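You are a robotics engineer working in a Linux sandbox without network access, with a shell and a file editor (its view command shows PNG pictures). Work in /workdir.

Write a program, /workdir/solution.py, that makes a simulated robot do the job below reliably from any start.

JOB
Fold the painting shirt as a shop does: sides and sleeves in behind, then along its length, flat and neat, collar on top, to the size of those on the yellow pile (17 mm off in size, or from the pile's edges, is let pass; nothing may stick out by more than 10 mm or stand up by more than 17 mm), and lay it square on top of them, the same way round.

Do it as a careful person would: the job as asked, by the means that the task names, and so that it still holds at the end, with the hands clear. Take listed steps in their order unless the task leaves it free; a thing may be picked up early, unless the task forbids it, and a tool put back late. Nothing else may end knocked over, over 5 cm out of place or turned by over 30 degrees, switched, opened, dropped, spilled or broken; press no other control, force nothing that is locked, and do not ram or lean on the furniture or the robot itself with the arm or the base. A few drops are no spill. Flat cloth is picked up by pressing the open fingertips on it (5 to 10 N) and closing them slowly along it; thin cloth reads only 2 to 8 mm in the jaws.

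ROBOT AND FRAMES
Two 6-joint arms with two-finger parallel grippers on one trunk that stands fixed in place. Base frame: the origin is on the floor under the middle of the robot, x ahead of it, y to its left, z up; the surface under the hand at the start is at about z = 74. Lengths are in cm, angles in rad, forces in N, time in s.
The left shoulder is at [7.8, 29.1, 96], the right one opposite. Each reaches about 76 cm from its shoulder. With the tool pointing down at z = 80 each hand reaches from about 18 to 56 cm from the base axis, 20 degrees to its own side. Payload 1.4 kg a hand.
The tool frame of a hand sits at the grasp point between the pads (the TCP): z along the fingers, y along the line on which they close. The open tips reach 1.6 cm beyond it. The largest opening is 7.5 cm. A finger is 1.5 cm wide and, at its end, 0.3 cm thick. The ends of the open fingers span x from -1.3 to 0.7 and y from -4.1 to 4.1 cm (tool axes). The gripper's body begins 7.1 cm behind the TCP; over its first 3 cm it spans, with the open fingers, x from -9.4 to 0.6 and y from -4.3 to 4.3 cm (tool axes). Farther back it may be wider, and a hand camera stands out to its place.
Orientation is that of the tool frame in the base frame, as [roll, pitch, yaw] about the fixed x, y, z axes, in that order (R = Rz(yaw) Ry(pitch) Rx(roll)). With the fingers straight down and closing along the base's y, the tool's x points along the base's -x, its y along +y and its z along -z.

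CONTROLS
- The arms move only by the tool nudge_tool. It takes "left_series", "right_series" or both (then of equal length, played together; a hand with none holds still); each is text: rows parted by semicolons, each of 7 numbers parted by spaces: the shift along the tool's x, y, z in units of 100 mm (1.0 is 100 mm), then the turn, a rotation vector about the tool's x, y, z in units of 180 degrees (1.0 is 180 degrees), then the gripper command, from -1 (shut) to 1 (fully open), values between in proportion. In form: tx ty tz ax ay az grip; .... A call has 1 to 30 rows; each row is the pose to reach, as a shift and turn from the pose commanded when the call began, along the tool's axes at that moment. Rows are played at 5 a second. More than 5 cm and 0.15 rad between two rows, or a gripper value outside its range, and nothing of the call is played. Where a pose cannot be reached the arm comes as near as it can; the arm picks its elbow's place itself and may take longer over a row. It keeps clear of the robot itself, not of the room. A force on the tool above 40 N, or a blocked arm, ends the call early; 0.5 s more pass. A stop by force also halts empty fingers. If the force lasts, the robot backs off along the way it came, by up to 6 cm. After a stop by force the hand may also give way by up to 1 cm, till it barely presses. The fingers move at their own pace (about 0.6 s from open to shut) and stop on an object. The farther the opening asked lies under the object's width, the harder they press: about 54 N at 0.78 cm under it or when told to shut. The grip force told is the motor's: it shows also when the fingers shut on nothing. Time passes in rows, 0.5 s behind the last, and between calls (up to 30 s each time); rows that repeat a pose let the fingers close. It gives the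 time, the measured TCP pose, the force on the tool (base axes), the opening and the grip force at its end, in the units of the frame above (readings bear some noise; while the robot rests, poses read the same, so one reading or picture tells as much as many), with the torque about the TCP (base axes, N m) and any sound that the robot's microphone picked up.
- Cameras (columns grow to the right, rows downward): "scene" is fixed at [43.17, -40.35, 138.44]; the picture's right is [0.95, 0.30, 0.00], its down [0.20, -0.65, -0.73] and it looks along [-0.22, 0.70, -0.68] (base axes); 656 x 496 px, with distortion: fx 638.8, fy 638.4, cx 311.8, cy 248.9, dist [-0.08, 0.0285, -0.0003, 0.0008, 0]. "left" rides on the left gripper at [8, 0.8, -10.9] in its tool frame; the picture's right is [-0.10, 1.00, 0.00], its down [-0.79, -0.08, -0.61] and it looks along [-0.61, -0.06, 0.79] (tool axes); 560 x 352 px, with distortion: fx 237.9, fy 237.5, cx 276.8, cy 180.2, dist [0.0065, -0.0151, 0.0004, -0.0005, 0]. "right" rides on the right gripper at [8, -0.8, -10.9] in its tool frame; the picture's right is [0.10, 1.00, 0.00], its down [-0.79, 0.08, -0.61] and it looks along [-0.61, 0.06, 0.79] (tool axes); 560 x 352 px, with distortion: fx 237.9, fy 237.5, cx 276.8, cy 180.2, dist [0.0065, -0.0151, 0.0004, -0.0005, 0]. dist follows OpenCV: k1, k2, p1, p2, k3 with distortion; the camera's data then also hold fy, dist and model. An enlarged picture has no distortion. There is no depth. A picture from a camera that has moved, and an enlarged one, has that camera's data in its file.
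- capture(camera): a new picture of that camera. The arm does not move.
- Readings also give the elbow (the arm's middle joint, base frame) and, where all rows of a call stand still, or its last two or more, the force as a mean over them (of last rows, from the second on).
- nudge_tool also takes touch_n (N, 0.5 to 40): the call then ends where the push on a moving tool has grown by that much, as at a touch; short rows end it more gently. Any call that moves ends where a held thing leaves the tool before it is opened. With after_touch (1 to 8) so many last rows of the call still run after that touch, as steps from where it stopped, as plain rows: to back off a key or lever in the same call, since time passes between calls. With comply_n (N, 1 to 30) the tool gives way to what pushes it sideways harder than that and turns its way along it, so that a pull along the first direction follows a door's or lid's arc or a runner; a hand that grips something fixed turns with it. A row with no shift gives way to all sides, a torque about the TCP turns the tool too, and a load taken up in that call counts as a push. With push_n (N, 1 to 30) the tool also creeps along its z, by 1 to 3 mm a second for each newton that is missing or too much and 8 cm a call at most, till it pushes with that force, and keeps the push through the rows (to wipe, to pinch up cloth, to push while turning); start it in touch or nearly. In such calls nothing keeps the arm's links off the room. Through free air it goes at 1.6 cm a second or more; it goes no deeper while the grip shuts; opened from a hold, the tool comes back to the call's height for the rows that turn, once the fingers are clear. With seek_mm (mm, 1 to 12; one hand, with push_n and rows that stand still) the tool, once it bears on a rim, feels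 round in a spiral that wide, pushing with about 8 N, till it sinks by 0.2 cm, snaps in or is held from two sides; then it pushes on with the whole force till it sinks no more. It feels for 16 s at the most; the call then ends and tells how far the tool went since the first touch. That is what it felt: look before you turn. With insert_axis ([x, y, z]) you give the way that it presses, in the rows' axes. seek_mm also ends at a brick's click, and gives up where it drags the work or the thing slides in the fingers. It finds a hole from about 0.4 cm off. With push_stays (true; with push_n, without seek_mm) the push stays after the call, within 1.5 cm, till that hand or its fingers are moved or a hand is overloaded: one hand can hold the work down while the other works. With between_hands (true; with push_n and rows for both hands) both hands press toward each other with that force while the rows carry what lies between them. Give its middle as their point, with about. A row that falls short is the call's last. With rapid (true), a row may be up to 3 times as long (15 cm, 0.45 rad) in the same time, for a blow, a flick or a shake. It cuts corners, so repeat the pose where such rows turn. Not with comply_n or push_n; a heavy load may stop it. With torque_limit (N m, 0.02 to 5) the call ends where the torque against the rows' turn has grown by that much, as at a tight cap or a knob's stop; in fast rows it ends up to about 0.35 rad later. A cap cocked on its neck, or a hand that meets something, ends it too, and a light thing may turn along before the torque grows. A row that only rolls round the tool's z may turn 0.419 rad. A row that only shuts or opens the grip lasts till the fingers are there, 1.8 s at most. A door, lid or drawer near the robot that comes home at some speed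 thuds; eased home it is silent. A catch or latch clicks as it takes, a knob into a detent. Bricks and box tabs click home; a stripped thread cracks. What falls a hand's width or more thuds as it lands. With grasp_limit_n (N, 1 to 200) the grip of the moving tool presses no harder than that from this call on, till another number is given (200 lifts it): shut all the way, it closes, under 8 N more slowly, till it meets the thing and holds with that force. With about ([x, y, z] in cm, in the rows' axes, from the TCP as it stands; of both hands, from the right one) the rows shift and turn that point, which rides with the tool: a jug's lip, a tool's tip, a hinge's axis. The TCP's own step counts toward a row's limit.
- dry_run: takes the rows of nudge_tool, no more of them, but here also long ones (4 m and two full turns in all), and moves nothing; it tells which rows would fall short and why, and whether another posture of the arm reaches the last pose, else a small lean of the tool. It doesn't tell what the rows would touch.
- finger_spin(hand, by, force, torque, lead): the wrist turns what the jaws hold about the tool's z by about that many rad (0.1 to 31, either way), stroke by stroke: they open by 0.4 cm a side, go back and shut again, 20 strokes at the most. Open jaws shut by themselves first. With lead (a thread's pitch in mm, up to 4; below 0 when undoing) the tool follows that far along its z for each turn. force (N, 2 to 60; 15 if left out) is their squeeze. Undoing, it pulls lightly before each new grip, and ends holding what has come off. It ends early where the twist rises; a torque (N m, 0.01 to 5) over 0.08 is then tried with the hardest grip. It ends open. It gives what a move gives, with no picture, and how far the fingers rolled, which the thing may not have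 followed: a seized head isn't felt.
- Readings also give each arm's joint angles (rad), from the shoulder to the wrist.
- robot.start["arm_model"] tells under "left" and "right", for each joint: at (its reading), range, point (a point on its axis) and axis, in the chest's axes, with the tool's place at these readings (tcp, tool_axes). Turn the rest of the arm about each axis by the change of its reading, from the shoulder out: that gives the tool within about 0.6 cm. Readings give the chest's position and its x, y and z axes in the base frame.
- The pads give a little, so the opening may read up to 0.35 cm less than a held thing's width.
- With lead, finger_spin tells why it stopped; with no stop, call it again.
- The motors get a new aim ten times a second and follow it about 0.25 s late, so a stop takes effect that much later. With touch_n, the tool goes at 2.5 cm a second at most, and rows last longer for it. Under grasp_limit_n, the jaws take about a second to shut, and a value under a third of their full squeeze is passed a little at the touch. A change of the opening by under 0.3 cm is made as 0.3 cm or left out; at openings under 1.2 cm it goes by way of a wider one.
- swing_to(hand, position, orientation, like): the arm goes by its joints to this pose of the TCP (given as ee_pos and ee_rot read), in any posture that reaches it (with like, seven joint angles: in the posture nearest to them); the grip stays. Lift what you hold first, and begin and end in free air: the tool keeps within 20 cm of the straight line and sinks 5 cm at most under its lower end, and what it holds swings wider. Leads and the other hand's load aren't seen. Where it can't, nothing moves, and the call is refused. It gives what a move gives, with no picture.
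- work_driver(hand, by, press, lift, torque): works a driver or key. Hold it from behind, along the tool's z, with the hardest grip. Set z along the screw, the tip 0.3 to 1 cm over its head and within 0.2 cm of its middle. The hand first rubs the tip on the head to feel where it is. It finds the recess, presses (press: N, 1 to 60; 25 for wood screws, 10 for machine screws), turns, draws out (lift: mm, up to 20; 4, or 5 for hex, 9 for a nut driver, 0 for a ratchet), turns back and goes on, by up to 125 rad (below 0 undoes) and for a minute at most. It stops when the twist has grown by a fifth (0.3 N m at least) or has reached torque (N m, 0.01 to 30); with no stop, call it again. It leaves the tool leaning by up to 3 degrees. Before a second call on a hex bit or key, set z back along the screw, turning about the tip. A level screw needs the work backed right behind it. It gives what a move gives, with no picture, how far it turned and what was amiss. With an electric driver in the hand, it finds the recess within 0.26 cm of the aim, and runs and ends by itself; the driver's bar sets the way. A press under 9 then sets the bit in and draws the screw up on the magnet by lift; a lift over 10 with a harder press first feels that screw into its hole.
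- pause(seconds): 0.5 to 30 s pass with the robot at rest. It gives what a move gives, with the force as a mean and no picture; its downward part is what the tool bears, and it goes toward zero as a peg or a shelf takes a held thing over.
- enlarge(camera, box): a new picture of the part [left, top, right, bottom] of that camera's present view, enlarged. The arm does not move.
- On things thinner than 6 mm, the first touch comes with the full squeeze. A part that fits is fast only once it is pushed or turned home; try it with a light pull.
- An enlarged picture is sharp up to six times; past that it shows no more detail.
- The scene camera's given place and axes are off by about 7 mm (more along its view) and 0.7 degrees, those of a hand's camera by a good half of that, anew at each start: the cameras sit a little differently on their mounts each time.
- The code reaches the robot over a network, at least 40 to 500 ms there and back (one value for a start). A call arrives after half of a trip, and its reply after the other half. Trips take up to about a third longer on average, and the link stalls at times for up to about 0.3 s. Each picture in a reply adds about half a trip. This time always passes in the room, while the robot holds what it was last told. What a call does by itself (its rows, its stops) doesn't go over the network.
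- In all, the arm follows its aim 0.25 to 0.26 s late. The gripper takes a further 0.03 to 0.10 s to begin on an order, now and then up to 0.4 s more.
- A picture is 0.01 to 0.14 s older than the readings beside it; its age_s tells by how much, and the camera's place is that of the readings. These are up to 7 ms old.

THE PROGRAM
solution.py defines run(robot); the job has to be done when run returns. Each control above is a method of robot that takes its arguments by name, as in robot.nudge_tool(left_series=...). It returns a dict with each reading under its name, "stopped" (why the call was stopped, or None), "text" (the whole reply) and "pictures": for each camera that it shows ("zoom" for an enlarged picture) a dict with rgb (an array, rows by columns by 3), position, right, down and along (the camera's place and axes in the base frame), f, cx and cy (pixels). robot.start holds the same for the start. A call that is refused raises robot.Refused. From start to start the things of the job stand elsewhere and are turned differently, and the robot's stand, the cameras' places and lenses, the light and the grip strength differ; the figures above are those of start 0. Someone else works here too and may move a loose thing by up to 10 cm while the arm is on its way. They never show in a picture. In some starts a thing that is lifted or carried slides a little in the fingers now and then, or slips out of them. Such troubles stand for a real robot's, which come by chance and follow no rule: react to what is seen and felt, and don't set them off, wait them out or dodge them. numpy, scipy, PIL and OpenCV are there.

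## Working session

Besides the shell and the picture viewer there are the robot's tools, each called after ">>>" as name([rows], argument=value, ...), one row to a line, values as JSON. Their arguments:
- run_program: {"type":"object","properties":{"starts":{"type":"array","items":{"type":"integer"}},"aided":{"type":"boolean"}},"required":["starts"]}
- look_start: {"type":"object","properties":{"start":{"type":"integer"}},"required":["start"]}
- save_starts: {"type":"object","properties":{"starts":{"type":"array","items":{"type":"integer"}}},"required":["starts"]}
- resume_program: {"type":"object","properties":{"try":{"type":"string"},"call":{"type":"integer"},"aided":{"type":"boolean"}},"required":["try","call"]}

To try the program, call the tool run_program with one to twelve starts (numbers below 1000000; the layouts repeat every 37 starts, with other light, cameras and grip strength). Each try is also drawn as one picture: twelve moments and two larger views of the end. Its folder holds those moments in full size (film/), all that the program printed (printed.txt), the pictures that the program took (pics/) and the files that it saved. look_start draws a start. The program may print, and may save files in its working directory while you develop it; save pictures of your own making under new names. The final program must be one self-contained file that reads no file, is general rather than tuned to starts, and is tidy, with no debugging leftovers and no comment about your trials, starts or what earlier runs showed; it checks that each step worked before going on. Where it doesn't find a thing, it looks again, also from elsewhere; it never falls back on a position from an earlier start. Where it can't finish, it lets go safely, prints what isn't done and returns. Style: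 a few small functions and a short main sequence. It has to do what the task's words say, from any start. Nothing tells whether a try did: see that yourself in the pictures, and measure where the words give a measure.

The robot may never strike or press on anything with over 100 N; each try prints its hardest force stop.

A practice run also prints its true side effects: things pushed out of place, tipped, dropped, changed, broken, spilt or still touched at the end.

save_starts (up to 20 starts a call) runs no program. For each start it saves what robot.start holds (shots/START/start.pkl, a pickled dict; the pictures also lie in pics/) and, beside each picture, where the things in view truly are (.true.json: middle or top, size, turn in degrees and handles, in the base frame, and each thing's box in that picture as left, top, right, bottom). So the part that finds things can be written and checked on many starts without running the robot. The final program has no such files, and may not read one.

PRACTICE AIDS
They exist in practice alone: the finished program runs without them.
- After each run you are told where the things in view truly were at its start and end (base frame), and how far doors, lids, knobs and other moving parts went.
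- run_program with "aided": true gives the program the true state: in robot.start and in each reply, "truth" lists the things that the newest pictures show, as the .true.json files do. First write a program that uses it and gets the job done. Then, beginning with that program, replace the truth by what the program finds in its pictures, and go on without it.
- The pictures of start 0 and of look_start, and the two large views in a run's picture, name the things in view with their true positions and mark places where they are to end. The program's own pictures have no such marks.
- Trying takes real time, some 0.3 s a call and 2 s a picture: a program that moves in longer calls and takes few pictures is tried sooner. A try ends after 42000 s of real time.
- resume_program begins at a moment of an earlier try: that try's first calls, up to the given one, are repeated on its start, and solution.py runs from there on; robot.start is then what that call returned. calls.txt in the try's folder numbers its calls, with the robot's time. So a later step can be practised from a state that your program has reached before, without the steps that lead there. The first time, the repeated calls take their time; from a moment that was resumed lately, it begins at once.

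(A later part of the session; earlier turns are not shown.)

```bash
cd /workdir && cat src/plan.py src/see.py
```

```text
# ---------------------------------------------------------------- planning

# Balls that cover the hand (place in tool axes, radius) and the arm (link, along, above, radius).
HAND = np.array([(9, 0, -13.8, 1.9), (4, 0, -13.5, 1), (-1.5, 5, -8.8, 1.5), (-1.5, -5, -8.8, 1.5),
                 (-8.4, 3.5, -8.4, 2.1), (-8.4, -3.5, -8.4, 2.1), (-4.5, 0, -11, 3.5), (-4.6, 0, -18, 3.7)])
LINKS = np.array([(1, 11, 0, 3.7), (1, 16, 0, 3.7), (1, 21.5, 0.8, 5.2), (2, 1.5, 3.5, 7.5), (2, 11, 3, 3.8),
                  (2, 16, 2.5, 3.8), (2, 22, 0.8, 4.7), (3, 0.7, -0.3, 5.1), (3, 7.4, 3.1, 3.7), (3, 9.9, 2.3, 3.8)])
RADII = np.r_[HAND[:, 3], LINKS[:, 3]]


def balls(arm, joints, true=False):
    tip, axes, points = arm.chain(np.atleast_2d(joints), true * arm.errors)
    link = LINKS[:, 0].astype(int)
    along = unit(np.diff(points, axis=1))
    above = np.cross(along, unit(np.cross(UP, along[:, :1])))
    return np.concatenate([tip[:, None] + HAND[:, :3] @ axes.swapaxes(1, 2),
                           points[:, link] + along[:, link] * LINKS[:, 1:2] + above[:, link] * LINKS[:, 2:3]], 1)


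def box_gaps(centres, low, high):
    return np.linalg.norm(centres - np.clip(centres, low, high), axis=-1) - RADII


def arm_gaps(first, second):
    return (np.linalg.norm(first[:, :, None] - second[:, None], axis=3) - RADII).min(2) - RADII


def intrusion(rig, postures):
    """How much too near each ball is to the table, the wall, the pile, the trunk or the other arm."""
    read = [balls(arm, joints) for arm, joints in postures.items()]
    gaps = []
    for (arm, joints), centres in zip(postures.items(), read):
        true = balls(arm, joints, True)
        gaps += [true[..., 2] - RADII - TABLE - 1.2, 48 - true[..., 1] - RADII]
        if rig.pile:
            on_pile = np.concatenate([rig.pile.local(true), true[..., 2:]], axis=2)
            gaps += [box_gaps(on_pile, [-12, -10, 0], [12, 10, 78.2]) - 1.2]
        gaps += [box_gaps(points, [-20, -49, 0], [15, 49, 85.3]) - 2.3 for points in (true, centres)]
        gaps += [box_gaps(centres, [6, y, 0], [6, y, 97])[:, :count] - radius
                 for y, count, radius in ((30 * arm.side, len(HAND), 7), (-30 * arm.side, None, 9.5))]
    if len(read) == 2:
        apart = arm_gaps(*read)
        gaps += [apart - 2.2, 0.025 * (apart.min(1, keepdims=True) - 8)]
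    return np.maximum(-np.concatenate(gaps, axis=1), 0)


def reach(rig, goals, seeds, level=False):
    """Joints that bring each hand's fingertips to its goal (tip, axes), leaning as they must."""
    def miss(stack):
        postures = dict(zip(goals, np.split(stack, len(goals), axis=1)))
        terms = [8 * intrusion(rig, postures)]
        for arm, joints in postures.items():
            (tip, axes), (at, rot) = goals[arm], arm.true(joints)
            terms += [4 * (at - tip), (rot - axes)[..., 1] * ([6, 6, 80] if level else 3),
                      1.5 * (rot - axes)[..., 2], 60 * np.maximum(0.5 - joints[:, 2:3], 0)]
        return np.concatenate(terms + [0.15 * (stack - seed)], axis=1)
    seed = np.concatenate([seeds[arm] for arm in goals])
    low, high = np.concatenate([(arm.low + 0.04, arm.high - 0.04) for arm in goals], axis=1)
    best = minimise(miss, seed, low, high)
    return dict(zip(goals, np.split(best, len(goals)))), np.linalg.norm(miss(best[None])[0, :-len(seed)])


def first_guess(arm, tip, yaw):
    away = tip - arm.points[0]
    bearing = np.arctan2(away[1], away[0])
    roll = (yaw - bearing + np.pi) % (2 * np.pi) - np.pi
    return np.array([-arm.side * bearing, 0.8, 1.5, 0.7, 1.57, arm.side * roll])


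def between(keys, counts):
    """The first key, then the rows from each key to the next, counts of them each time."""
    return np.concatenate([keys[:1]] + [np.linspace(a, b, n + 1)[1:] for a, b, n in zip(keys, keys[1:], counts)])


def line(middle, yaw, tilt=0.0, taut=0.0):
    """A row of a plan: a line that the hands hold, pulling it taut by so much at each end."""
    return np.array([*middle, yaw, tilt, taut])


def line_goals(grips, row, aside=0.0):
    """Poses of the hands that hold the line at {arm: (offset from its middle, lean, roll)}."""
    *middle, yaw, tilt, taut = row
    return {arm: (middle + (offset + np.sign(offset) * taut) * heading(yaw) + [0, aside * arm.side, 0],
                  hand_axes(yaw, lean, tilt) @ turn(UP * roll)) for arm, (offset, lean, roll) in grips.items()}


def first_postures(rig, grips, row):
    """Postures for the first row, found by bringing the hands in from their own sides."""
    postures = {arm: first_guess(arm, tip, row[3] + grips[arm][2]) for arm, (tip, _) in line_goals(grips, row, 16).items()}
    for aside in (16, 8, 3, 0):
        postures, miss = reach(rig, line_goals(grips, row, aside), postures, level=aside < 5)
    return postures, miss


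def trace(rig, grips, rows, postures, miss, level):
    path, misses = [postures], [miss]
    for row in rows[1:]:
        postures, miss = reach(rig, line_goals(grips, row), postures, level)
        path.append(postures)
        misses.append(miss)
    return path, np.array(misses)


def either_way(grips):
    """These grips {arm: (offset, lean)} with each hand either way round."""
    return [{arm: (*grips[arm], roll) for arm, roll in zip(grips, rolls)} for rolls in product((0, np.pi), repeat=len(grips))]


def holds(rig, row, choices):
    """(grips, postures, miss) for each choice of grips, the easiest first."""
    return sorted(((grips, *first_postures(rig, grips, row)) for grips in choices), key=lambda hold: hold[2])


def plan(rig, rows, choices, level=False):
    """The best path of postures along rows, among the choices of hold."""
    starts = holds(rig, rows[0], choices)
    paths = [trace(rig, grips, rows, postures, miss, level) for grips, postures, miss in starts if miss < starts[0][2] + 1]
    path, misses = min(paths, key=lambda found: found[1][0] + found[1].max() + found[1].mean())
    print('plan', len(paths), misses[0].round(1), misses.max().round(1), misses.argmax(), misses[-1].round(1), 'gap', len(path[0]) > 1 and np.min([arm_gaps(*[balls(a, q) for a, q in p.items()]).min() for p in path]).round(1))  #DEBUG
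    if misses.max() > 6:
        raise Failed("the hands do not reach")
    return path


def shifted(postures, shift):
    return {arm: arm.shifted(joints, shift) for arm, joints in postures.items()}


def follow(rig, path, opening=0.0):
    """Move along path; where one arm comes after the other, in steps too short to catch it up."""
    steps = [{arm: arm.aim for arm in path[0]}]
    for postures in path:
        last, count = steps[-1], 1
        if len(postures) == 2:
            ends = [balls(arm, [last[arm], postures[arm]]) for arm in postures]
            gaps = arm_gaps(ends[0][[0, 1, 0, 1]], ends[1][[0, 1, 1, 0]]).min(1)
            count = int(np.clip(1 + 3.5 * (gaps[:2].min() - gaps.min()) / max(gaps[:2].min() - 1, 1), 1, 5))
        steps += [{arm: last[arm] + (postures[arm] - last[arm]) * (i + 1) / count for arm in last} for i in range(count)]
    rig.play({arm: [(postures[arm], opening) for postures in steps[1:]] for arm in path[0]})


def travel(rig, arm, joints):
    """Swing to a posture, unless the way there comes too near something."""
    near = intrusion(rig, {arm: np.linspace(arm.aim, joints, 14)}).max(1)
    if near.max() > near[0] + 0.6:
        print('travel via', arm.name, arm.aim.round(2), joints.round(2))  #DEBUG
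        return False
    try:
        rig.swing(arm, joints)
    except rig.robot.Refused as e:
        print('refused', arm.name, joints.round(2), str(e)[:200])  #DEBUG
        return False
    return True


def park(rig):
    for arm in rig.arms + rig.arms[:1]:
        if abs(arm.aim - PARKED).max() > 0.05:
            travel(rig, arm, PARKED)


def set_opening(rig, arms, opening):
    if any(arm.opening != opening for arm in arms):
        follow(rig, [{arm: arm.aim for arm in arms}], opening)


def approach(rig, poses, seeds, opening):
    """Bring the hands above these poses, each from its own side, the nearer one first."""
    set_opening(rig, poses, opening)
    for aside in (5, 10, 16):
        goals = {arm: (tip + [0, aside * arm.side, 9], axes) for arm, (tip, axes) in poses.items()}
        above = reach(rig, goals, seeds)[0]
        if all(travel(rig, arm, above[arm]) for arm in sorted(poses, key=lambda arm: poses[arm][0][0])):
            return
    raise Failed("the hands found no way to the shirt")


def press(rig, touch, force, free, opening):
    """Press the open fingertips down from the postures in which they touch, until they bear this force."""
    push, rows = dict.fromkeys(touch, force), [touch]
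    for _ in range(4):
        follow(rig, rows + [{arm: arm.pressing(touch[arm], push[arm]) for arm in touch}], opening)
        print('press', *['%s %.2f %.1f %.1f' % (a.name, push[a], a.pose()[0][2] - TABLE, a.force[2] - free[a]) for a in touch])  #DEBUG
        short = {arm: force - (arm.force[2] - free[arm]) for arm in touch}
        if max(short.values()) < 2.5:
            break
        push, rows = {arm: push[arm] + max(short[arm], 0) for arm in touch}, []


def pinch(rig, postures, opening, force, thickness):
    """Press the open fingertips on the cloth and close them along it, until they hold this much."""
    poses = {arm: arm.true(joints) for arm, joints in postures.items()}
    approach(rig, poses, postures, opening)
    follow(rig, [shifted(postures, height * UP) for height in (4, 2.5)], opening)
    if disturbed(rig):
        raise Failed("something was moved")
    free = {arm: arm.force[2] for arm in postures}
    touch = {arm: arm.shifted(postures[arm], (poses[arm][0] - arm.pose()[0]) * [0.7, 0.7, 0] + 0.35 * UP)
             for arm in postures}
    widths = np.r_[np.arange(opening, 0, -0.7)[1:], 0]
    for harder in (0, 2, 4):
        press(rig, touch, force + harder, free, opening)
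        try:
            rig.play({arm: [(arm.shifted(arm.aim, UP * 0.03 * (i % 2)), width) for i, width in enumerate(widths, 1)]
                      for arm in touch})
        except Failed:
            continue
        print('shut', rig.t, *['%s %.2f %s' % (a.name, a.width, (a.pose()[0] - poses[a][0]).round(1)) for a in postures])  #DEBUG
        touch = {arm: joints for arm, joints in touch.items() if arm.width < thickness}
        if not touch:
            break
    check_hold(rig)


def check_hold(rig):
    if min(arm.width for arm in rig.arms) < EMPTY:
        raise Failed("a hand holds no cloth")


def withdraw(rig):
    """Open the hands where they are, lift them clear and park them."""
    arms = [arm for arm in rig.arms if abs(arm.aim - PARKED).max() > 0.05]
    for lift in (0, 5, 7) if arms else ():
        aims = {arm: arm.aim for arm in arms}
        goals = {arm: (arm.true(arm.aim)[0] + lift * UP, arm.true(arm.aim)[1]) for arm in arms}
        try:
            follow(rig, [reach(rig, goals, aims)[0] if lift else aims], max(3, *(arm.opening for arm in arms)))
        except (Failed, rig.robot.Refused):
            continue
    park(rig)


def release(rig, path, opening):
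    try:
        follow(rig, path, opening)
    except Failed:
        withdraw(rig)


def attempt(rig, step, *arguments):
    """Do a step and park the hands; if it fails, let go first. Tells whether it went through."""
    try:
        step(rig, *arguments)
    except (Failed, rig.robot.Refused) as error:
        print("Drawing back:", error)
        withdraw(rig)
        return False
    park(rig)
    return True


# ----------------------------------------------------------------- finding

def look(rig, arm, postures):
    views = [View(rig, arm) for joints in postures if travel(rig, arm, joints)]
    park(rig)
    return views


def look_down(rig, arms, target, bearings):
    set_opening(rig, arms, OPEN)
    views = [view for arm in arms
             for view in look(rig, arm, [arm.solve_top_view(target, bearing, 50) for bearing in bearings])]
    if not views:
        raise Failed("no camera could be brought over the table")
    keep(rig, views, target)  #DEBUG
    rig.scene = scene_masks(rig)
    return views


def rough_place(points, outline):
    """The frame in which this outline meets the most edge points."""
    size = 200
    cells = np.round(points[:, :2] + [40, 100]).astype(int)
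    cells = cells[((cells >= 0) & (cells < size)).all(1)]
    empty = np.ones((size, size), bool)
    empty[cells[:, 0], cells[:, 1]] = False
    near = np.exp(-(ndi.distance_transform_edt(empty) / 2.0) ** 2).astype(np.float32)
    best = []
    for angle in np.arange(-180, 180, 4) * DEGREE:
        corners = outline @ turn(UP * angle)[:2, :2].T + 50
        stencil = cv2.polylines(np.zeros((101, 101), np.float32),
                                [np.int32(corners[:, ::-1].round())], True, 1.0)
        score = cv2.filter2D(near, -1, stencil / stencil.sum(), borderType=cv2.BORDER_CONSTANT)
        x, y = np.unravel_index(score.argmax(), score.shape)
        best.append((score.max(), x - 40.0, y - 100.0, angle))
    return Frame(*max(best)[1:])


def outline_miss(sights, camera, frame):
    """How far each line of sight misses the spread shirt's outline, in hand-camera pixels."""
    points = on_plane(sights, camera, CLOTH)
    return outside(frame.local(points), OUTLINE) * 240 / np.linalg.norm(points - camera[0], axis=1)


def calibrate(rig, views, shirt):
    """Fit the spread shirt's place and the errors of both arms; also gives the median miss."""
    def view_term(view):
        sights = thin(view.edges[abs(outline_miss(view.edges, view.camera(), shirt)) < 40], 60)
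        return lambda x: outline_miss(sights, view.camera(x[3:27] + np.r_[x[27:], np.zeros(18)]), Frame(*x[:3]))

    def tip_term(arm):
        sights = fingertip_sights([view.picture for view in views if view.arm is arm])

        def miss(x):
            seen = (np.array([[0.3, -3.9, 0], [0.3, 3.9, 0]]) - arm.eye - x[:3]) @ turn(x[3:]) @ arm.view
            return 240 * (seen[:, :2] / seen[:, 2:] - sights[:, :2]).ravel()
        return miss

    own = {arm: 3 + 24 * i + np.arange(24) for i, arm in enumerate(rig.arms)}
    terms = [(np.r_[0:3, own[view.arm], 51 + 6 * i:57 + 6 * i], view_term(view)) for i, view in enumerate(views)]
    terms += [(own[arm][12:18], tip_term(arm)) for arm in rig.arms]
    play = np.tile(DEGREE * np.array([0.17, 0.12, 0.17, 0.27, 0.18, 0.25]), len(views))
    x = robust_fit(terms, np.r_[shirt.values(), USUAL_ERRORS, USUAL_ERRORS, 0 * play],
                   np.r_[50, 50, 1, ERROR_SPREAD, ERROR_SPREAD, play], (20, 10, 5, 3, 2, 1.5, 1.5))
    for arm in rig.arms:
        arm.errors = x[own[arm]]
        print(arm.name, ((arm.errors - USUAL_ERRORS) / ERROR_SPREAD).round(1).tolist())  #DEBUG
    print("miss", np.round([np.median(abs(f(x[i]))) for i, f in terms], 1).tolist(), np.std(x[51:] / play).round(2))  #DEBUG
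    return Frame(*x[:3]), np.median(abs(np.concatenate([term(x[index]) for index, term in terms])))


def find_shirt(rig):
    """Look at the spread shirt from many postures, which also tells the errors of both arms."""
    points = [on_plane(edge_sights(p), given_pose(p), CLOTH) for p in rig.robot.start["pictures"].values()]
    shirt = rough_place(np.concatenate(points), OUTLINE)
    park(rig)
    for _ in range(3):
        middle, views = shirt.at(23, 0), []
        for arm in rig.arms:
            views += look(rig, arm, [arm.solve_view(middle + [-back, out * arm.side, up], middle, roll)
                                     for back, out, up, roll in OUTLOOKS])
        if min(sum(view.arm is arm and len(view.edges) > 100 for view in views) for arm in rig.arms) >= 5:
            shirt, miss = calibrate(rig, views, shirt)
            if miss < 1.5:
                return shirt
        views = look_down(rig, rig.arms, np.array([42.0, 0.0, TABLE]), (0.0, np.pi / 2))
        shirt = rough_place(edge_points(views, CLOTH), OUTLINE)
    raise Failed("the spread shirt was not found")


def fit_pile(views, top, layers):
    """The place of the pile's top shirt, near top, and how far the outline misses."""
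    heights = LAYERS[:layers]
    eyes = eye_point(views, heights[-1] + 0.5, top.origin)
    close = outside(top.local(edge_points(views, heights[-1])), FOLDED) < 4
    if eyes is None or close.sum() < 100:
        return top, np.inf
    points = [edge_points(views, height)[close] for height in heights]

    def places(x):
        return [Frame(*x[:3]).moved(*offset) for offset in x[3:].reshape(-1, 3)] + [Frame(*x[:3])]

    def edge_miss(x):
        return np.min([outside(place.local(p), FOLDED) for place, p in zip(places(x), points)], axis=0)

    def eye_miss(x):
        return np.tile(Frame(*x).local(eyes) - FOLDED_EYES, 30)

    x = robust_fit([(np.arange(3 * layers), edge_miss), (np.arange(3), eye_miss)],
                   np.r_[top.values(), [0, 0, 0] * (layers - 1)],
                   np.r_[5, 5, 0.3, [0.25, 0.25, 0.015] * (layers - 1)], (3, 2, 1, 1, 0.5, 0.5))
    return Frame(*x[:3]), np.minimum(abs(edge_miss(x)), 1.5).mean()


def nearer_arm(rig, point):
    return rig.left if point[1] > 0 else rig.right


def find_pile(rig, shirt):
    """Look for the pile where it is expected, then round the table. With no shirt, that lies on it."""
    layers = 2 if shirt else 3
    for spot in ([rig.pile.origin] if rig.pile else []) + list(PILE_SEARCH):
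        for _ in range(3):
            views = look_down(rig, [nearer_arm(rig, spot)], spot + 4 * UP, (0.7, -0.7))
            points = edge_points(views, LAYERS[layers - 1])
            if shirt:
                points = points[outside(shirt.place.local(edge_points(views, CLOTH)), shirt.outline()) > 2]
            x, y, angle = rough_place(points, FOLDED).values()
            angles = angle % (np.pi / 2) + np.arange(-2, 2) * np.pi / 2
            if rig.pile:
                angles = [max(angles, key=lambda angle: np.cos(angle - rig.pile.angle))]
            pile, miss = min((fit_pile(views, Frame(x, y, angle), layers) for angle in angles), key=lambda fit: fit[1])
            report_pile(rig, pile, miss)  #DEBUG
            if miss > 0.9:
                break
            spot, last = pile.origin, spot
            if np.linalg.norm(spot - last) < 4:
                rig.pile = pile
                return
    raise Failed("the pile was not found")


class Shirt:
    """Where the shirt lies (origin in the middle of the hem), and how far in its sides are folded."""

    def __init__(self, place, folds):
        self.place, self.folds = place, folds

    def outline(self):
        def half(fold):
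            if fold is None:
                return HALF
            return np.r_[[(0, fold[0]), (44.2 - 0.395 * (fold[1] - 6.4), fold[1])], HALF[5:]]
        return np.r_[half(self.folds.get(1)), (half(self.folds.get(-1))[:-1] * [1, -1])[::-1]]


def fit_shirt(views, points, guess):
    """The shirt, folded like guess, that best meets these edge points, and how far it misses."""
    def shirt(x):
        return Shirt(Frame(*x[:3]), dict(zip(guess.folds, x[3:].reshape(-1, 2))))

    def edge_miss(x):
        return outside(shirt(x).place.local(points), shirt(x).outline())

    def eye_miss(x):
        return np.tile(Frame(*x).local(eyes) - EYES, 100)

    x = np.r_[guess.place.values(), np.ravel(list(guess.folds.values()))]
    points = points[edge_miss(x) < 6]
    eyes = eye_point(views, CLOTH + 0.4 * len(guess.folds), guess.place.at(*EYES))
    if eyes is None or len(points) < 100:
        return guess, np.inf
    x = robust_fit([(np.arange(len(x)), edge_miss), (np.arange(3), eye_miss)], x,
                   np.r_[5, 5, 0.2, [2] * (len(x) - 3)], (4, 3, 2, 1, 1, 0.5, 0.5))
    print('folds', x[:2].round(1), np.degrees(x[2]).round(1), list(guess.folds), x[3:].round(1), 'eyes', Frame(*x[:3]).local(eyes).round(1), np.percentile(edge_miss(x), [2, 25, 75, 98]).round(1))  #DEBUG
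    return shirt(x), np.minimum(abs(edge_miss(x)), 3).mean()


def measure_shirt(rig, expected):
    """Look at the shirt from above; if it is not where it was expected, look again where it is."""
    for _ in range(3):
        views = look_down(rig, rig.arms, expected.place.at(22, 0), (expected.place.angle + np.pi / 2,))
        points = edge_points(views, CLOTH + 0.2 * len(expected.folds))
        points = points[outside(rig.pile.local(edge_points(views, LAYERS[0])), FOLDED) > 4]
        shirt, miss = fit_shirt(views, points, expected)
        if miss < 0.9:
            return shirt
        expected = Shirt(rough_place(points, expected.outline()), expected.folds)
    raise Failed("the shirt does not lie flat")
```

```bash
cd /workdir && export OMP_NUM_THREADS=1 && cat fin.py; cat cor.py; cat tops.sh; python fin.py 028 E 6 9; python cor.py 028 E; bash tops.sh 028; for d in runs/028_*; do echo $d $(cat $d/printed.txt | head -5); grep -h -E "^inspect|^owl|STOP|^\{" $d/log.txt | tr '\n' ' '; echo; done
```

```text
"fin.py RUN TAG [cols] [k]: rectified views of the shirt on the pile, with its sizes"
import sys,glob,pickle,cv2,numpy as np,re
import solution as s
from scipy import ndimage as ndi
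def rect(cam,p,F,z,k,h):
    eye,view=cam; a,b=np.meshgrid(-np.arange(-h,h,1/k),-np.arange(-h+1,h-1,1/k),indexing='ij')
    X=F.origin+a[...,None]*F.u+b[...,None]*F.v; X[...,2]=z
    Y=(X-eye)@view; n=Y[...,:2]/np.maximum(Y[...,2:],1e-3); r=np.minimum((n*n).sum(-1),3); d=p['dist']; n=n*(1+d[0]*r+d[1]*r*r)[...,None]
    return cv2.remap(p['rgb'][...,::-1].copy(),np.float32(n[...,0]*p['f']+p['cx']),np.float32(n[...,1]*p['fy']+p['cy']),cv2.INTER_CUBIC)
if __name__=='__main__':
    A=sys.argv; ims=[]; cols=int(A[3]) if len(A)>3 else 6; k=float(A[4]) if len(A)>4 else 9; h=15
    for f in sorted(glob.glob(f'/workdir/runs/{A[1]}_*/views_{A[2]}.pkl')):
        V=pickle.load(open(f,'rb')); d=f.rsplit('/',1)[0]; F=s.Frame(*pickle.load(open(d+'/state_N.pkl','rb'))['pile'])
        R=[rect(c,p,F,79.3,k,h) for c,p in V]; im=R[0].copy(); hole=ndi.binary_dilation(im.sum(2)==0,iterations=4); im[hole]=R[-1][hole]
        cv2.rectangle(im,(int((h-1-9.45)*k),int((h-11.45)*k)),(int((h-1+9.45)*k),int((h+11.45)*k)),(0,0,255)); cv2.rectangle(im,(int((h-1-11.15)*k),int((h-13.15)*k)),(int((h-1+11.15)*k),int((h+13.15)*k)),(255,255,255))
        m=s.colours(dict(rgb=im[...,::-1]))[0]; m=ndi.binary_fill_holes(m); l=ndi.label(m)[0]; m=ndi.binary_erosion(l==l[int(h*k),int(h*k)])
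        T=[t for t in V[0][1]['truth'] if t['name']=='painting shirt']; top=T[0]['top_z']-78.2 if T else 0
        cv2.putText(im,'%s W%.1f L%.1f H%.1f'%(d.split('start')[-1],m.any(0).sum()/k,m.any(1).sum()/k,top),(2,12),0,.45,(0,0,0),1); ims.append(im)
    ims+=[ims[0]*0]*(-len(ims)%cols)
    cv2.imwrite('/workdir/pics/C.png',np.vstack([np.hstack(ims[i:i+cols]) for i in range(0,len(ims),cols)]))
"cor.py RUN TAG: true corners of the packet in the true top slab's frame"
import sys,glob,pickle,numpy as np, solution as s
from itertools import chain
allv=[]
for f in sorted(glob.glob(f'/workdir/runs/{sys.argv[1]}_*/views_{sys.argv[2]}.pkl')):
    T=pickle.load(open(f,'rb'))[0][1]['truth']; t=[t for t in T if t['name']=='painting shirt'][0]
    p=max([t for t in T if t['name'].startswith('folded')],key=lambda t:t['centre'][2]); F=s.Frame(*p['centre'][:2],np.radians(p['yaw']+90))
    c=F.local(np.array(t['corners'])); c=c[np.argsort(np.arctan2(c[:,1],c[:,0]))][[3,0,2,1]]; o=F.local(np.array(t['own_corners']+[t['neck']]))
    v=np.r_[c.ravel(),o.ravel(),t['top_z']-78.2]; allv.append(v)
    fm=lambda v:'fold %5.1f %4.1f %5.1f %5.1f | top %4.1f %4.1f %4.1f %5.1f | hem %3.0f %3.0f %3.0f %3.0f | sl %2.0f %2.0f %2.0f %2.0f | n %4.1f %4.1f | H %.1f'%tuple(v)
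    print('%3s'%f.split('/')[-2].split('start')[1],fm(v),open(f.rsplit('/',1)[0]+'/log.txt').readline().strip().replace("'",'').replace(' ','')[:50])
print('avg',fm(np.mean(allv,0))); print(' sd',fm(np.std(allv,0)))
for d in runs/$1_*; do echo -n "${d##*start} $(head -1 $d/log.txt | tr -d "{}' ") "; grep -E "corners" $d/log.txt | sed -E 's/ corners.*top//' | tr '\n' ' '; grep "^folds" $d/log.txt | tail -1 | sed -E 's/folds \[[^]]*\] [-0-9.]+ //; s/ eyes.*//' | tr '\n' ' '; grep "^shut" $d/log.txt | tail -1 | sed -E 's/\[[^]]*\]//g; s/shut [0-9.]+//' | tr '\n' ' '; grep -E "FAIL|Not done" $d/log.txt | cut -c1-150 | tr '\n' ' '; echo; done
148 fold -11.6  8.4 -11.8  -8.1 | top  7.5  9.8  8.6  -9.7 | hem   8   4   7  -2 | sl  4  6  2 -1 | n  9.3 -0.6 | H 2.7 {drag:(3.5,2)}
152 fold -10.0  7.9 -12.1  -7.2 | top  8.9  8.5  8.8 -10.4 | hem   9   3   8  -4 | sl  3  5  4 -4 | n  9.9 -2.3 | H 3.8 {}
154 fold -11.6  8.3 -10.4  -8.5 | top  8.1  9.1  9.3  -8.6 | hem   8   2   6  -6 | sl  1  5  4 -3 | n  9.6 -0.6 | H 3.5 {high:16.5}
159 fold -11.2  8.3 -11.9  -8.2 | top  8.3 10.2  7.9  -9.5 | hem   9   8   8  -3 | sl  3  5  5 -3 | n  9.6  0.3 | H 3.2 {}
160 fold -11.8  7.1 -11.2  -9.0 | top  7.8  9.4  9.8  -8.4 | hem   8   3   7  -2 | sl  1  6  4 -3 | n  9.6 -0.4 | H 2.9 {drag:(3.5,2)}
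162 fold -11.0  8.7 -11.4  -8.2 | top  8.5 10.6  9.5  -9.5 | hem   7   6   6  -3 | sl  4  6  6 -2 | n 10.6 -1.3 | H 3.1 {span:14.5}
166 fold -12.2  8.2 -11.9  -6.9 | top  7.8  9.7 11.2  -6.4 | hem   7   4   8  -6 | sl  1  6  5 -3 | n  9.7 -1.0 | H 3.3 {}
169 fold -10.7  7.8 -11.7  -8.1 | top  8.6  9.8 10.6  -6.9 | hem   8   3   6  -4 | sl  3  7  3 -3 | n 10.5  1.2 | H 3.2 {span:14.5}
170 fold -12.0  7.7 -11.3  -6.9 | top  7.5 10.1 11.1  -5.1 | hem   8   4   7  -1 | sl  1  3  3 -5 | n  9.4  0.2 | H 3.8 {high:16.5}
176 fold -10.6  8.5 -11.0  -8.6 | top  9.3  6.6  9.5  -9.4 | hem   9   5   7  -2 | sl  1  2  0 -7 | n  9.6 -1.4 | H 3.2 {span:14.5,high:16.5}
181 fold -11.5  7.5 -11.7  -7.4 | top  9.6  8.1  9.6  -8.2 | hem   8   3   7  -2 | sl  2  5  2 -7 | n 10.0  0.0 | H 3.3 {}
184 fold -10.8  8.0 -10.8  -9.3 | top  7.7 10.4 10.6  -8.4 | hem   7   6   8  -3 | sl  1  3  0  4 | n 10.2 -1.3 | H 3.5 {span:14.5}
avg fold -11.2  8.0 -11.4  -8.0 | top  8.3  9.4  9.7  -8.4 | hem   8   4   7  -3 | sl  2  5  3 -3 | n  9.8 -0.6 | H 3.3
 sd fold   0.6  0.4   0.5   0.7 | top  0.7  1.1  1.0   1.5 | hem   1   2   1   1 | sl  1  1  2  3 | n  0.4  0.9 | H 0.3
148 drag:(3.5,2) A 76.1 B 76.2 C 81.7 E 80.9 [1, -1] [9.3 9.2 8.  7.1]  left 0.83  right 0.78  
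152  A 76.8 B 76.6 C 82.2 E 82.0 [1, -1] [7.4 7.9 8.5 7.2]  left 0.65  right 0.68  
154 high:16.5 A 76.3 B 76.8 C 82.6 E 81.7 [1, -1] [ 7.7  8.7 10.6  6.7]  left 0.84  right 0.65  
159  A 76.6 B 76.6 C 81.9 E 81.4 [1, -1] [9.  7.4 8.8 7.8]  left 0.87  right 0.80  
160 drag:(3.5,2) A 76.0 B 76.4 C 81.7 E 81.1 [1, -1] [8.1 8.6 9.2 7.2]  left 0.84  right 0.72  
162 span:14.5 A 76.6 B 76.5 C 82.0 E 81.3 [1, -1] [9.5 8.4 8.4 7.4]  left 0.90  right 0.85  
166  A 76.6 B 76.7 C 82.2 E 81.5 [1, -1] [10.6  7.4  7.1  6.5]  left 0.61  right 0.65  
169 span:14.5 A 76.9 B 76.4 C 81.8 E 81.4 [1, -1] [10.8  6.7  6.6  8.6]  left 0.76  right 0.76  
170 high:16.5 A 76.3 B 77.0 C 82.0 E 82.0 [1, -1] [8.8 7.1 8.4 5.9]  left 0.76  right 0.69  
176 span:14.5,high:16.5 A 76.5 B 76.7 C 82.4 E 81.4 [1, -1] [10.9  7.8  7.3  7.7]  left 0.63  right 0.70  
181  A 76.2 B 76.6 C 82.0 E 81.5 [1, -1] [6.9 7.2 9.6 7.2]  left 0.64  right 0.70  
184 span:14.5 A 76.4 B 77.6 C 82.5 E 81.7 [1, -1] [11.   9.2  6.9  7.8]  left 0.74  right 0.65  
runs/028_start148
{'drag': (3.5, 2)} STOP stopped in row 5 (right hand): the held thing left the tool; the commanded pose is now the [(0.47, [-2.0, 0.9, 4.8]), (0.52, [0.4, 0.1, 3.7])] owl [ 0.3 -0.3] owl [-0.2 -0.1] inspect [0.9 1.  1. ] 
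runs/028_start152
{} STOP stopped in row 8 (left hand): the held thing left the tool; the commanded pose is now the  [(1.68, [-0.2, 1.1, 3.0]), (1.69, [8.4, 4.9, 1.2])] owl [ 0.5 -0.9] owl [-0.  -1.3] inspect [0.6 1.1 1.2] 
runs/028_start154
{'high': 16.5} owl [-0.2 -0.2] owl [0.8 0.8] inspect [0.6 0.7 0.8] 
runs/028_start159
{} owl [-0.  -0.2] owl [-0.9 -0.7] inspect [1.  1.5 1.7] 
runs/028_start160
{'drag': (3.5, 2)} owl [0.  0.1] owl [0.3 0. ] inspect [0.6 0.8 0.8] 
runs/028_start162
{'span': 14.5} STOP stopped in row 5 (right hand): the held thing left the tool; the commanded pose is now the [(0.49, [-2.1, 1.3, 5.7]), (0.5, [1.2, 0.4, 4.2])] owl [ 1.9 -1.6] owl [ 0.1 -0.6] inspect [0.5 0.8 1. ] 
runs/028_start166
{} owl [ 0.6 -0.5] owl [-1.2 -0.6] inspect [1.  1.3 1.3] 
runs/028_start169
{'span': 14.5} owl [ 0.5 -0.6] owl [ 0.2 -0.6] inspect [0.4 0.7 1.1] 
runs/028_start170
{'high': 16.5} owl [ 0.5 -0.5] owl [ 0.3 -0.2] inspect [1.1 1.2 1.2] 
runs/028_start176
{'span': 14.5, 'high': 16.5} STOP stopped in row 9 (left hand): the held thing left the tool; the commanded pose is now the  [(1.01, [-0.9, 0.1, 3.3]), (1.26, [0.2, -0.9, 2.8])] owl [ 0.3 -0.3] owl [ 0.4 -0.6] inspect [0.5 0.6 0.7] 
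runs/028_start181
{} STOP stopped in row 9 (right hand): the held thing left the tool; the commanded pose is now the [(1.02, [-0.3, 0.7, 2.2]), (0.96, [2.0, 0.5, 2.0])] owl [ 1.  -0.3] owl [ 0.3 -0.1] inspect [-0.1  0.5  0.8] 
runs/028_start184
{'span': 14.5} STOP stopped in row 9 (right hand): the held thing left the tool; the commanded pose is now the [(0.99, [-0.3, 0.0, 2.7]), (1.33, [-2.4, -2.0, 1.3])] owl [-0.6  0.2] owl [ 0.5 -0.5] inspect [0.5 0.8 1. ] 
```

View /workdir/pics/C.png

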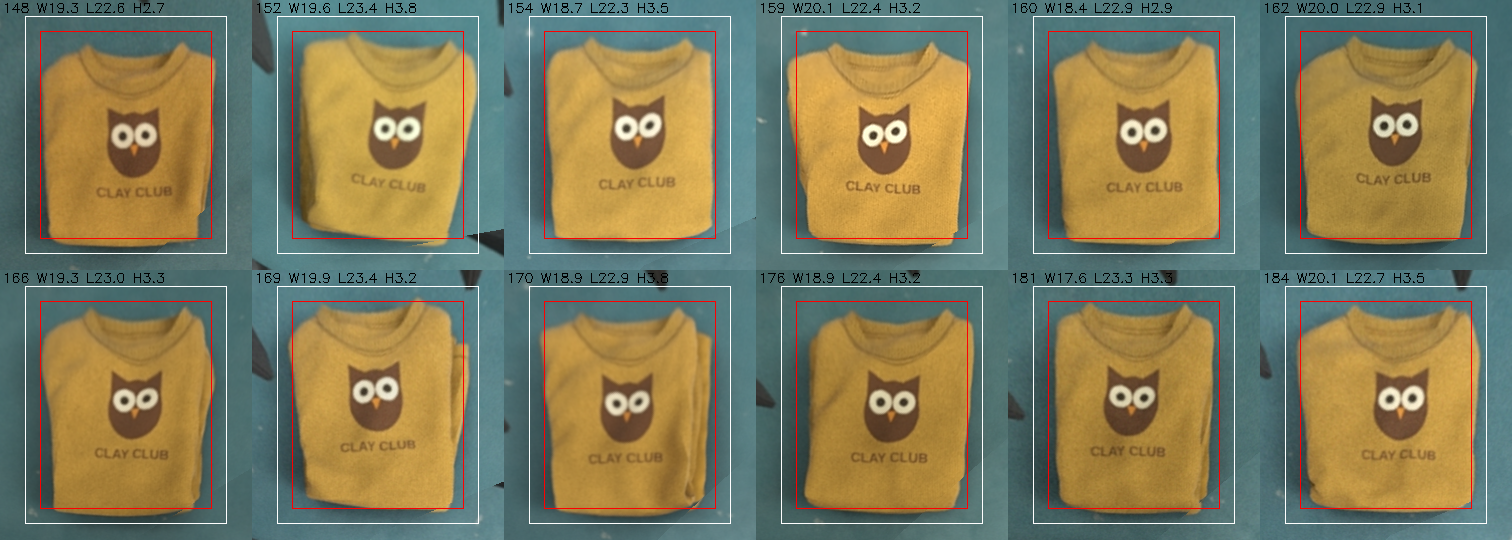

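```bash
cd /workdir && export OMP_NUM_THREADS=1 && cat crop.py && python crop.py 028 A 12 -1 0 4.6 && cp pics/B.png pics/A.png && python crop.py 028 B 12 -1 0 4.6 && for d in runs/028_*; do echo -n "${d##*start} "; grep -h "^folds" $d/log.txt | sed -E 's/folds \[[^]]*\] [-0-9.]+ //; s/ eyes.*//' | tr '\n' ' '; grep -h "^pz" $d/log.txt | sed 's/pz //' | awk '{printf "%s ", $1}'; echo; done
```

```text
"crop.py RUN TAG [cols] [view index] [z] [k]: top views round the cloth, one per start"
import sys,glob,pickle,cv2,numpy as np
A=sys.argv; run,tag=A[1:3]; cols=int(A[3]) if len(A)>3 else 6; ims=[]
for f in sorted(glob.glob(f'/workdir/runs/{run}_start*/views_{tag}.pkl')):
    (eye,view),p=pickle.load(open(f,'rb'))[int(A[4]) if len(A)>4 else -1]; t=f.split('_')[-1][:-4]; big=t[0] in 'AB'
    m=p['target']; z=float(A[5]) if len(A)>5 and float(A[5]) else m[2]+.5; hx,hy,k=(26,16,7.5) if big else (16,16,11)
    if len(A)>6: k=float(A[6])
    a,b=np.meshgrid(m[0]-np.arange(-hx,hx,1/k),m[1]-np.arange(-hy,hy,1/k),indexing='ij')
    Y=(np.stack([a,b,a*0+z],-1)-eye)@view; n=Y[...,:2]/np.maximum(Y[...,2:],1e-3); r=np.minimum((n*n).sum(-1),3); d=p['dist']; n=n*(1+d[0]*r+d[1]*r*r)[...,None]
    im=cv2.remap(p['rgb'][...,::-1].copy(),np.float32(n[...,0]*p['f']+p['cx']),np.float32(n[...,1]*p['fy']+p['cy']),cv2.INTER_CUBIC)
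    cv2.putText(im,f.split('/')[-2]+' '+t,(4,14),0,.5,(0,0,255),1); ims.append(im)
ims+=[ims[0]*0]*(-len(ims)%cols)
cv2.imwrite('/workdir/pics/%s.png'%tag[0],np.vstack([np.hstack(ims[i:i+cols]) for i in range(0,len(ims),cols)]))
148 [1] [7.8 8.3] [1, -1] [9.3 9.2 8.  7.1] 0.6 0.8 0.9 1.0 0.9 13.7 0.3 0.7 1.1 1.0 0.8 13.8 
152 [] [] [] [] [1] [7.9 8.7] [1, -1] [7.4 7.9 8.5 7.2] 
154 [1] [8.8 8.5] [1, -1] [ 7.7  8.7 10.6  6.7] 0.5 0.9 0.9 0.8 5.9 14.0 0.6 1.1 0.9 0.9 13.6 
159 [1] [9.  7.9] [1, -1] [9.  7.4 8.8 7.8] 0.5 0.8 0.8 1.1 0.8 13.8 0.2 1.0 0.9 1.0 0.8 14.0 
160 [1] [8.6 8.2] [1, -1] [8.1 8.6 9.2 7.2] 0.5 0.9 0.9 0.9 0.9 13.5 0.5 1.0 0.9 0.9 0.9 13.6 
162 [1] [8.3 8.3] [1, -1] [9.5 8.4 8.4 7.4] 0.4 0.9 1.2 1.0 0.8 0.9 1.0 0.9 13.5 0.5 1.0 0.9 1.0 0.9 0.8 1.0 5.7 13.9 
166 [1] [8.  8.3] [1, -1] [10.6  7.4  7.1  6.5] 0.4 0.8 0.9 1.1 5.8 13.6 0.3 1.1 0.9 1.0 13.5 
169 [1] [8.3 8.3] [1, -1] [10.8  6.7  6.6  8.6] 0.5 0.8 1.0 5.9 14.0 0.6 0.7 0.9 6.1 13.9 
170 [1] [6.8 8.7] [1, -1] [8.8 7.1 8.4 5.9] 0.5 0.9 1.0 0.9 0.9 0.9 14.0 0.6 0.8 0.8 1.0 0.8 1.2 13.8 
176 [1] [9.4 8.6] [1, -1] [10.9  7.8  7.3  7.7] 0.6 0.9 0.9 0.8 0.8 13.8 0.5 0.7 0.8 0.8 1.0 14.0 
181 [1] [7.9 8.6] [1, -1] [6.9 7.2 9.6 7.2] 0.6 0.9 0.9 0.9 0.8 13.9 0.6 0.8 0.9 0.9 0.9 13.9 
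184 [1] [8.2 8.4] [1, -1] [11.   9.2  6.9  7.8] 0.6 0.9 0.9 0.9 5.9 14.0 0.6 0.8 0.9 0.9 13.9 
```

View /workdir/pics/B.png

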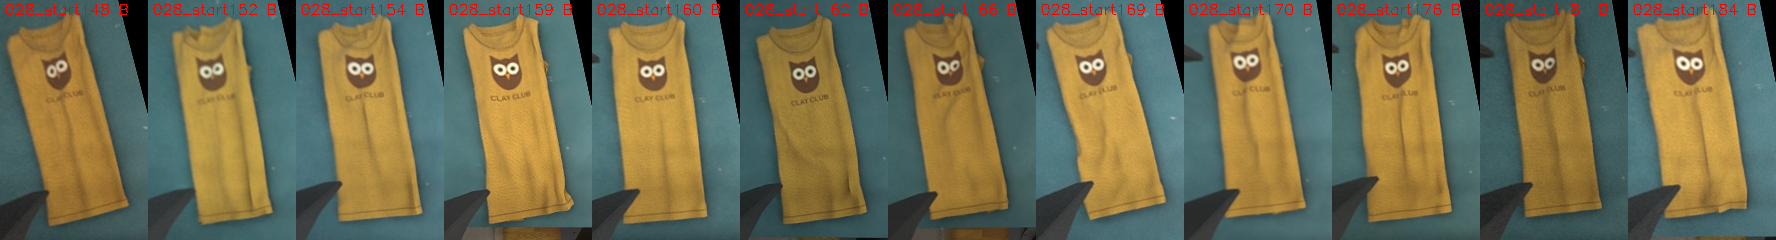

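```bash
cd /workdir && cut -c1-220 runs/028_start152/log.txt
```

```text
{}
travel via left [-0.07  0.6   1.32  1.16  1.14  1.7 ] [-0.46  0.01  1.83  1.18  0.84  1.4 ]
travel via left [-0.07  0.6   1.32  1.16  1.14  1.7 ] [-0.43  0.53  2.06  0.49  0.61  1.7 ]
left [-0.4, 0.8, -0.2, 1.4, 0.2, -0.5, 0.3, -0.0, -0.2, -0.0, 0.2, 0.1, -0.9, 1.0, 0.4, 0.4, -0.5, -0.2, 0.1, -0.1, -0.0, -0.2, 0.2, 1.8]
right [-0.1, 1.4, -1.1, 1.0, 0.2, -0.2, -0.3, 0.0, -0.8, -0.1, 0.5, -0.0, -1.9, 1.6, 4.2, 0.1, -0.8, -0.4, 0.0, -0.3, 0.4, 0.7, 0.4, 1.4]
miss [0.1, 0.2, 0.2, 0.4, 0.5, 0.4, 0.3, 0.2, 0.1, 0.5, 0.5, 0.1, 0.4, 0.2, 0.4, 0.4, 0.4, 1.5] 0.7
pile P (37.3 -28.9 32) miss 0.32 err (-1.3 0.4 2) lower False
pile P (37.5 -28.7 31) miss 0.21 err (-1.0 0.5 1) lower (0.7 0.2 -2)
plan 1 2.3 7.5 2 2.3 gap 1.8
Drawing back: the hands do not reach
folds [27.8 14.4] 1.8 [] [] eyes [32.9  0. ] [-0.6 -0.2  0.   0.3]
pile A (37.4 -28.8 31) miss 0.14 err (-1.1 0.4 1) lower (0.7 0.2 -2)
plan 1 2.0 6.8 2 2.3 gap 1.8
Drawing back: the hands do not reach
folds [27.7 14.4] 2.1 [] [] eyes [32.9  0. ] [-0.6 -0.2  0.   0.2]
pile A (37.4 -28.7 31) miss 0.14 err (-1.1 0.5 1) lower (0.7 0.2 -2)
plan 1 2.0 2.3 22 2.3 gap 2.2
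changed 0
press left 8.00 -0.2 9.4 right 8.00 -0.2 8.7
shut 99.2 left 0.30 [-0.3  0.  -0.2] right 0.29 [-0.1 -0.4 -0.2]
held [(0.3, [-0.3, 0.0, -0.0]), (0.27, [0.5, -0.2, 0.1])]
folds [23.5 19.6] 8.2 [1] [7.9 8.7] eyes [32.7 -0.1] [-0.8 -0.2  0.2  5.8]
A corners [[1.3, 2.4], [0.6, -16.6], [35.2, -25.5], [33.6, -4.7], [43.6, -0.7]] top 76.8
plan 2 1.3 2.4 9 1.3 gap 3.2
changed 0
press left 8.00 -0.2 12.8 right 8.00 -0.2 4.9
press left 8.00 -0.1 13.2 right 11.10 -0.3 9.3
shut 138.1 left 0.29 [ 0.1  0.  -0.1] right 0.32 [-0.2 -0.4 -0.3]
held [(0.29, [-0.1, -0.3, 0.2]), (0.32, [0.2, -0.1, -0.2])]
folds [24.1 15.5] 7.6 [1, -1] [7.4 7.9 8.5 7.2] eyes [32.6  0. ] [-1.4 -0.2  0.1  5.6]
B corners [[1.0, 1.3], [1.0, -1.2], [34.2, 3.0], [33.0, -6.6], [42.9, 0.1]] top 76.6
pile N (37.4 -28.8 31) miss 0.13 err (-1.2 0.5 1) lower (0.7 0.2 -2)
N ends at 168.7
plan 1 0.3 0.7 12 0.5 gap 6.5
plan 1 0.7 0.7 0 0.3 gap 5.4
changed 0
press left 10.00 0.1 14.2 right 10.00 -0.5 11.2
STOP stopped in row 8 (left hand): the held thing left the tool; the commanded pose is now the  [(1.68, [-0.2, 1.1, 3.0]), (1.69, [8.4, 4.9, 1.2])]
shut 190.5 left 0.65 [ 0.  -0.2  0.1] right 0.68 [-0.1 -0.2 -0.5]
held [(0.61, [0.0, -0.3, -0.3]), (0.66, [-0.3, 0.3, 0.2])]
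owl [ 0.5 -0.9]
owl [-0.  -1.3]
C corners [[9.8, 3.1], [8.6, -4.6], [3.4, 4.6], [4.5, -4.8], [9.9, -2.4]] top 82.2
plan 1 0.0 0.0 14 0.0 gap False
inspect [0.6 1.1 1.2]
E corners [[10.3, 2.7], [8.9, -4.6], [3.9, 4.5], [4.6, -5.0], [11.0, -3.0]] top 82.0
real 1939.8081529140472
```

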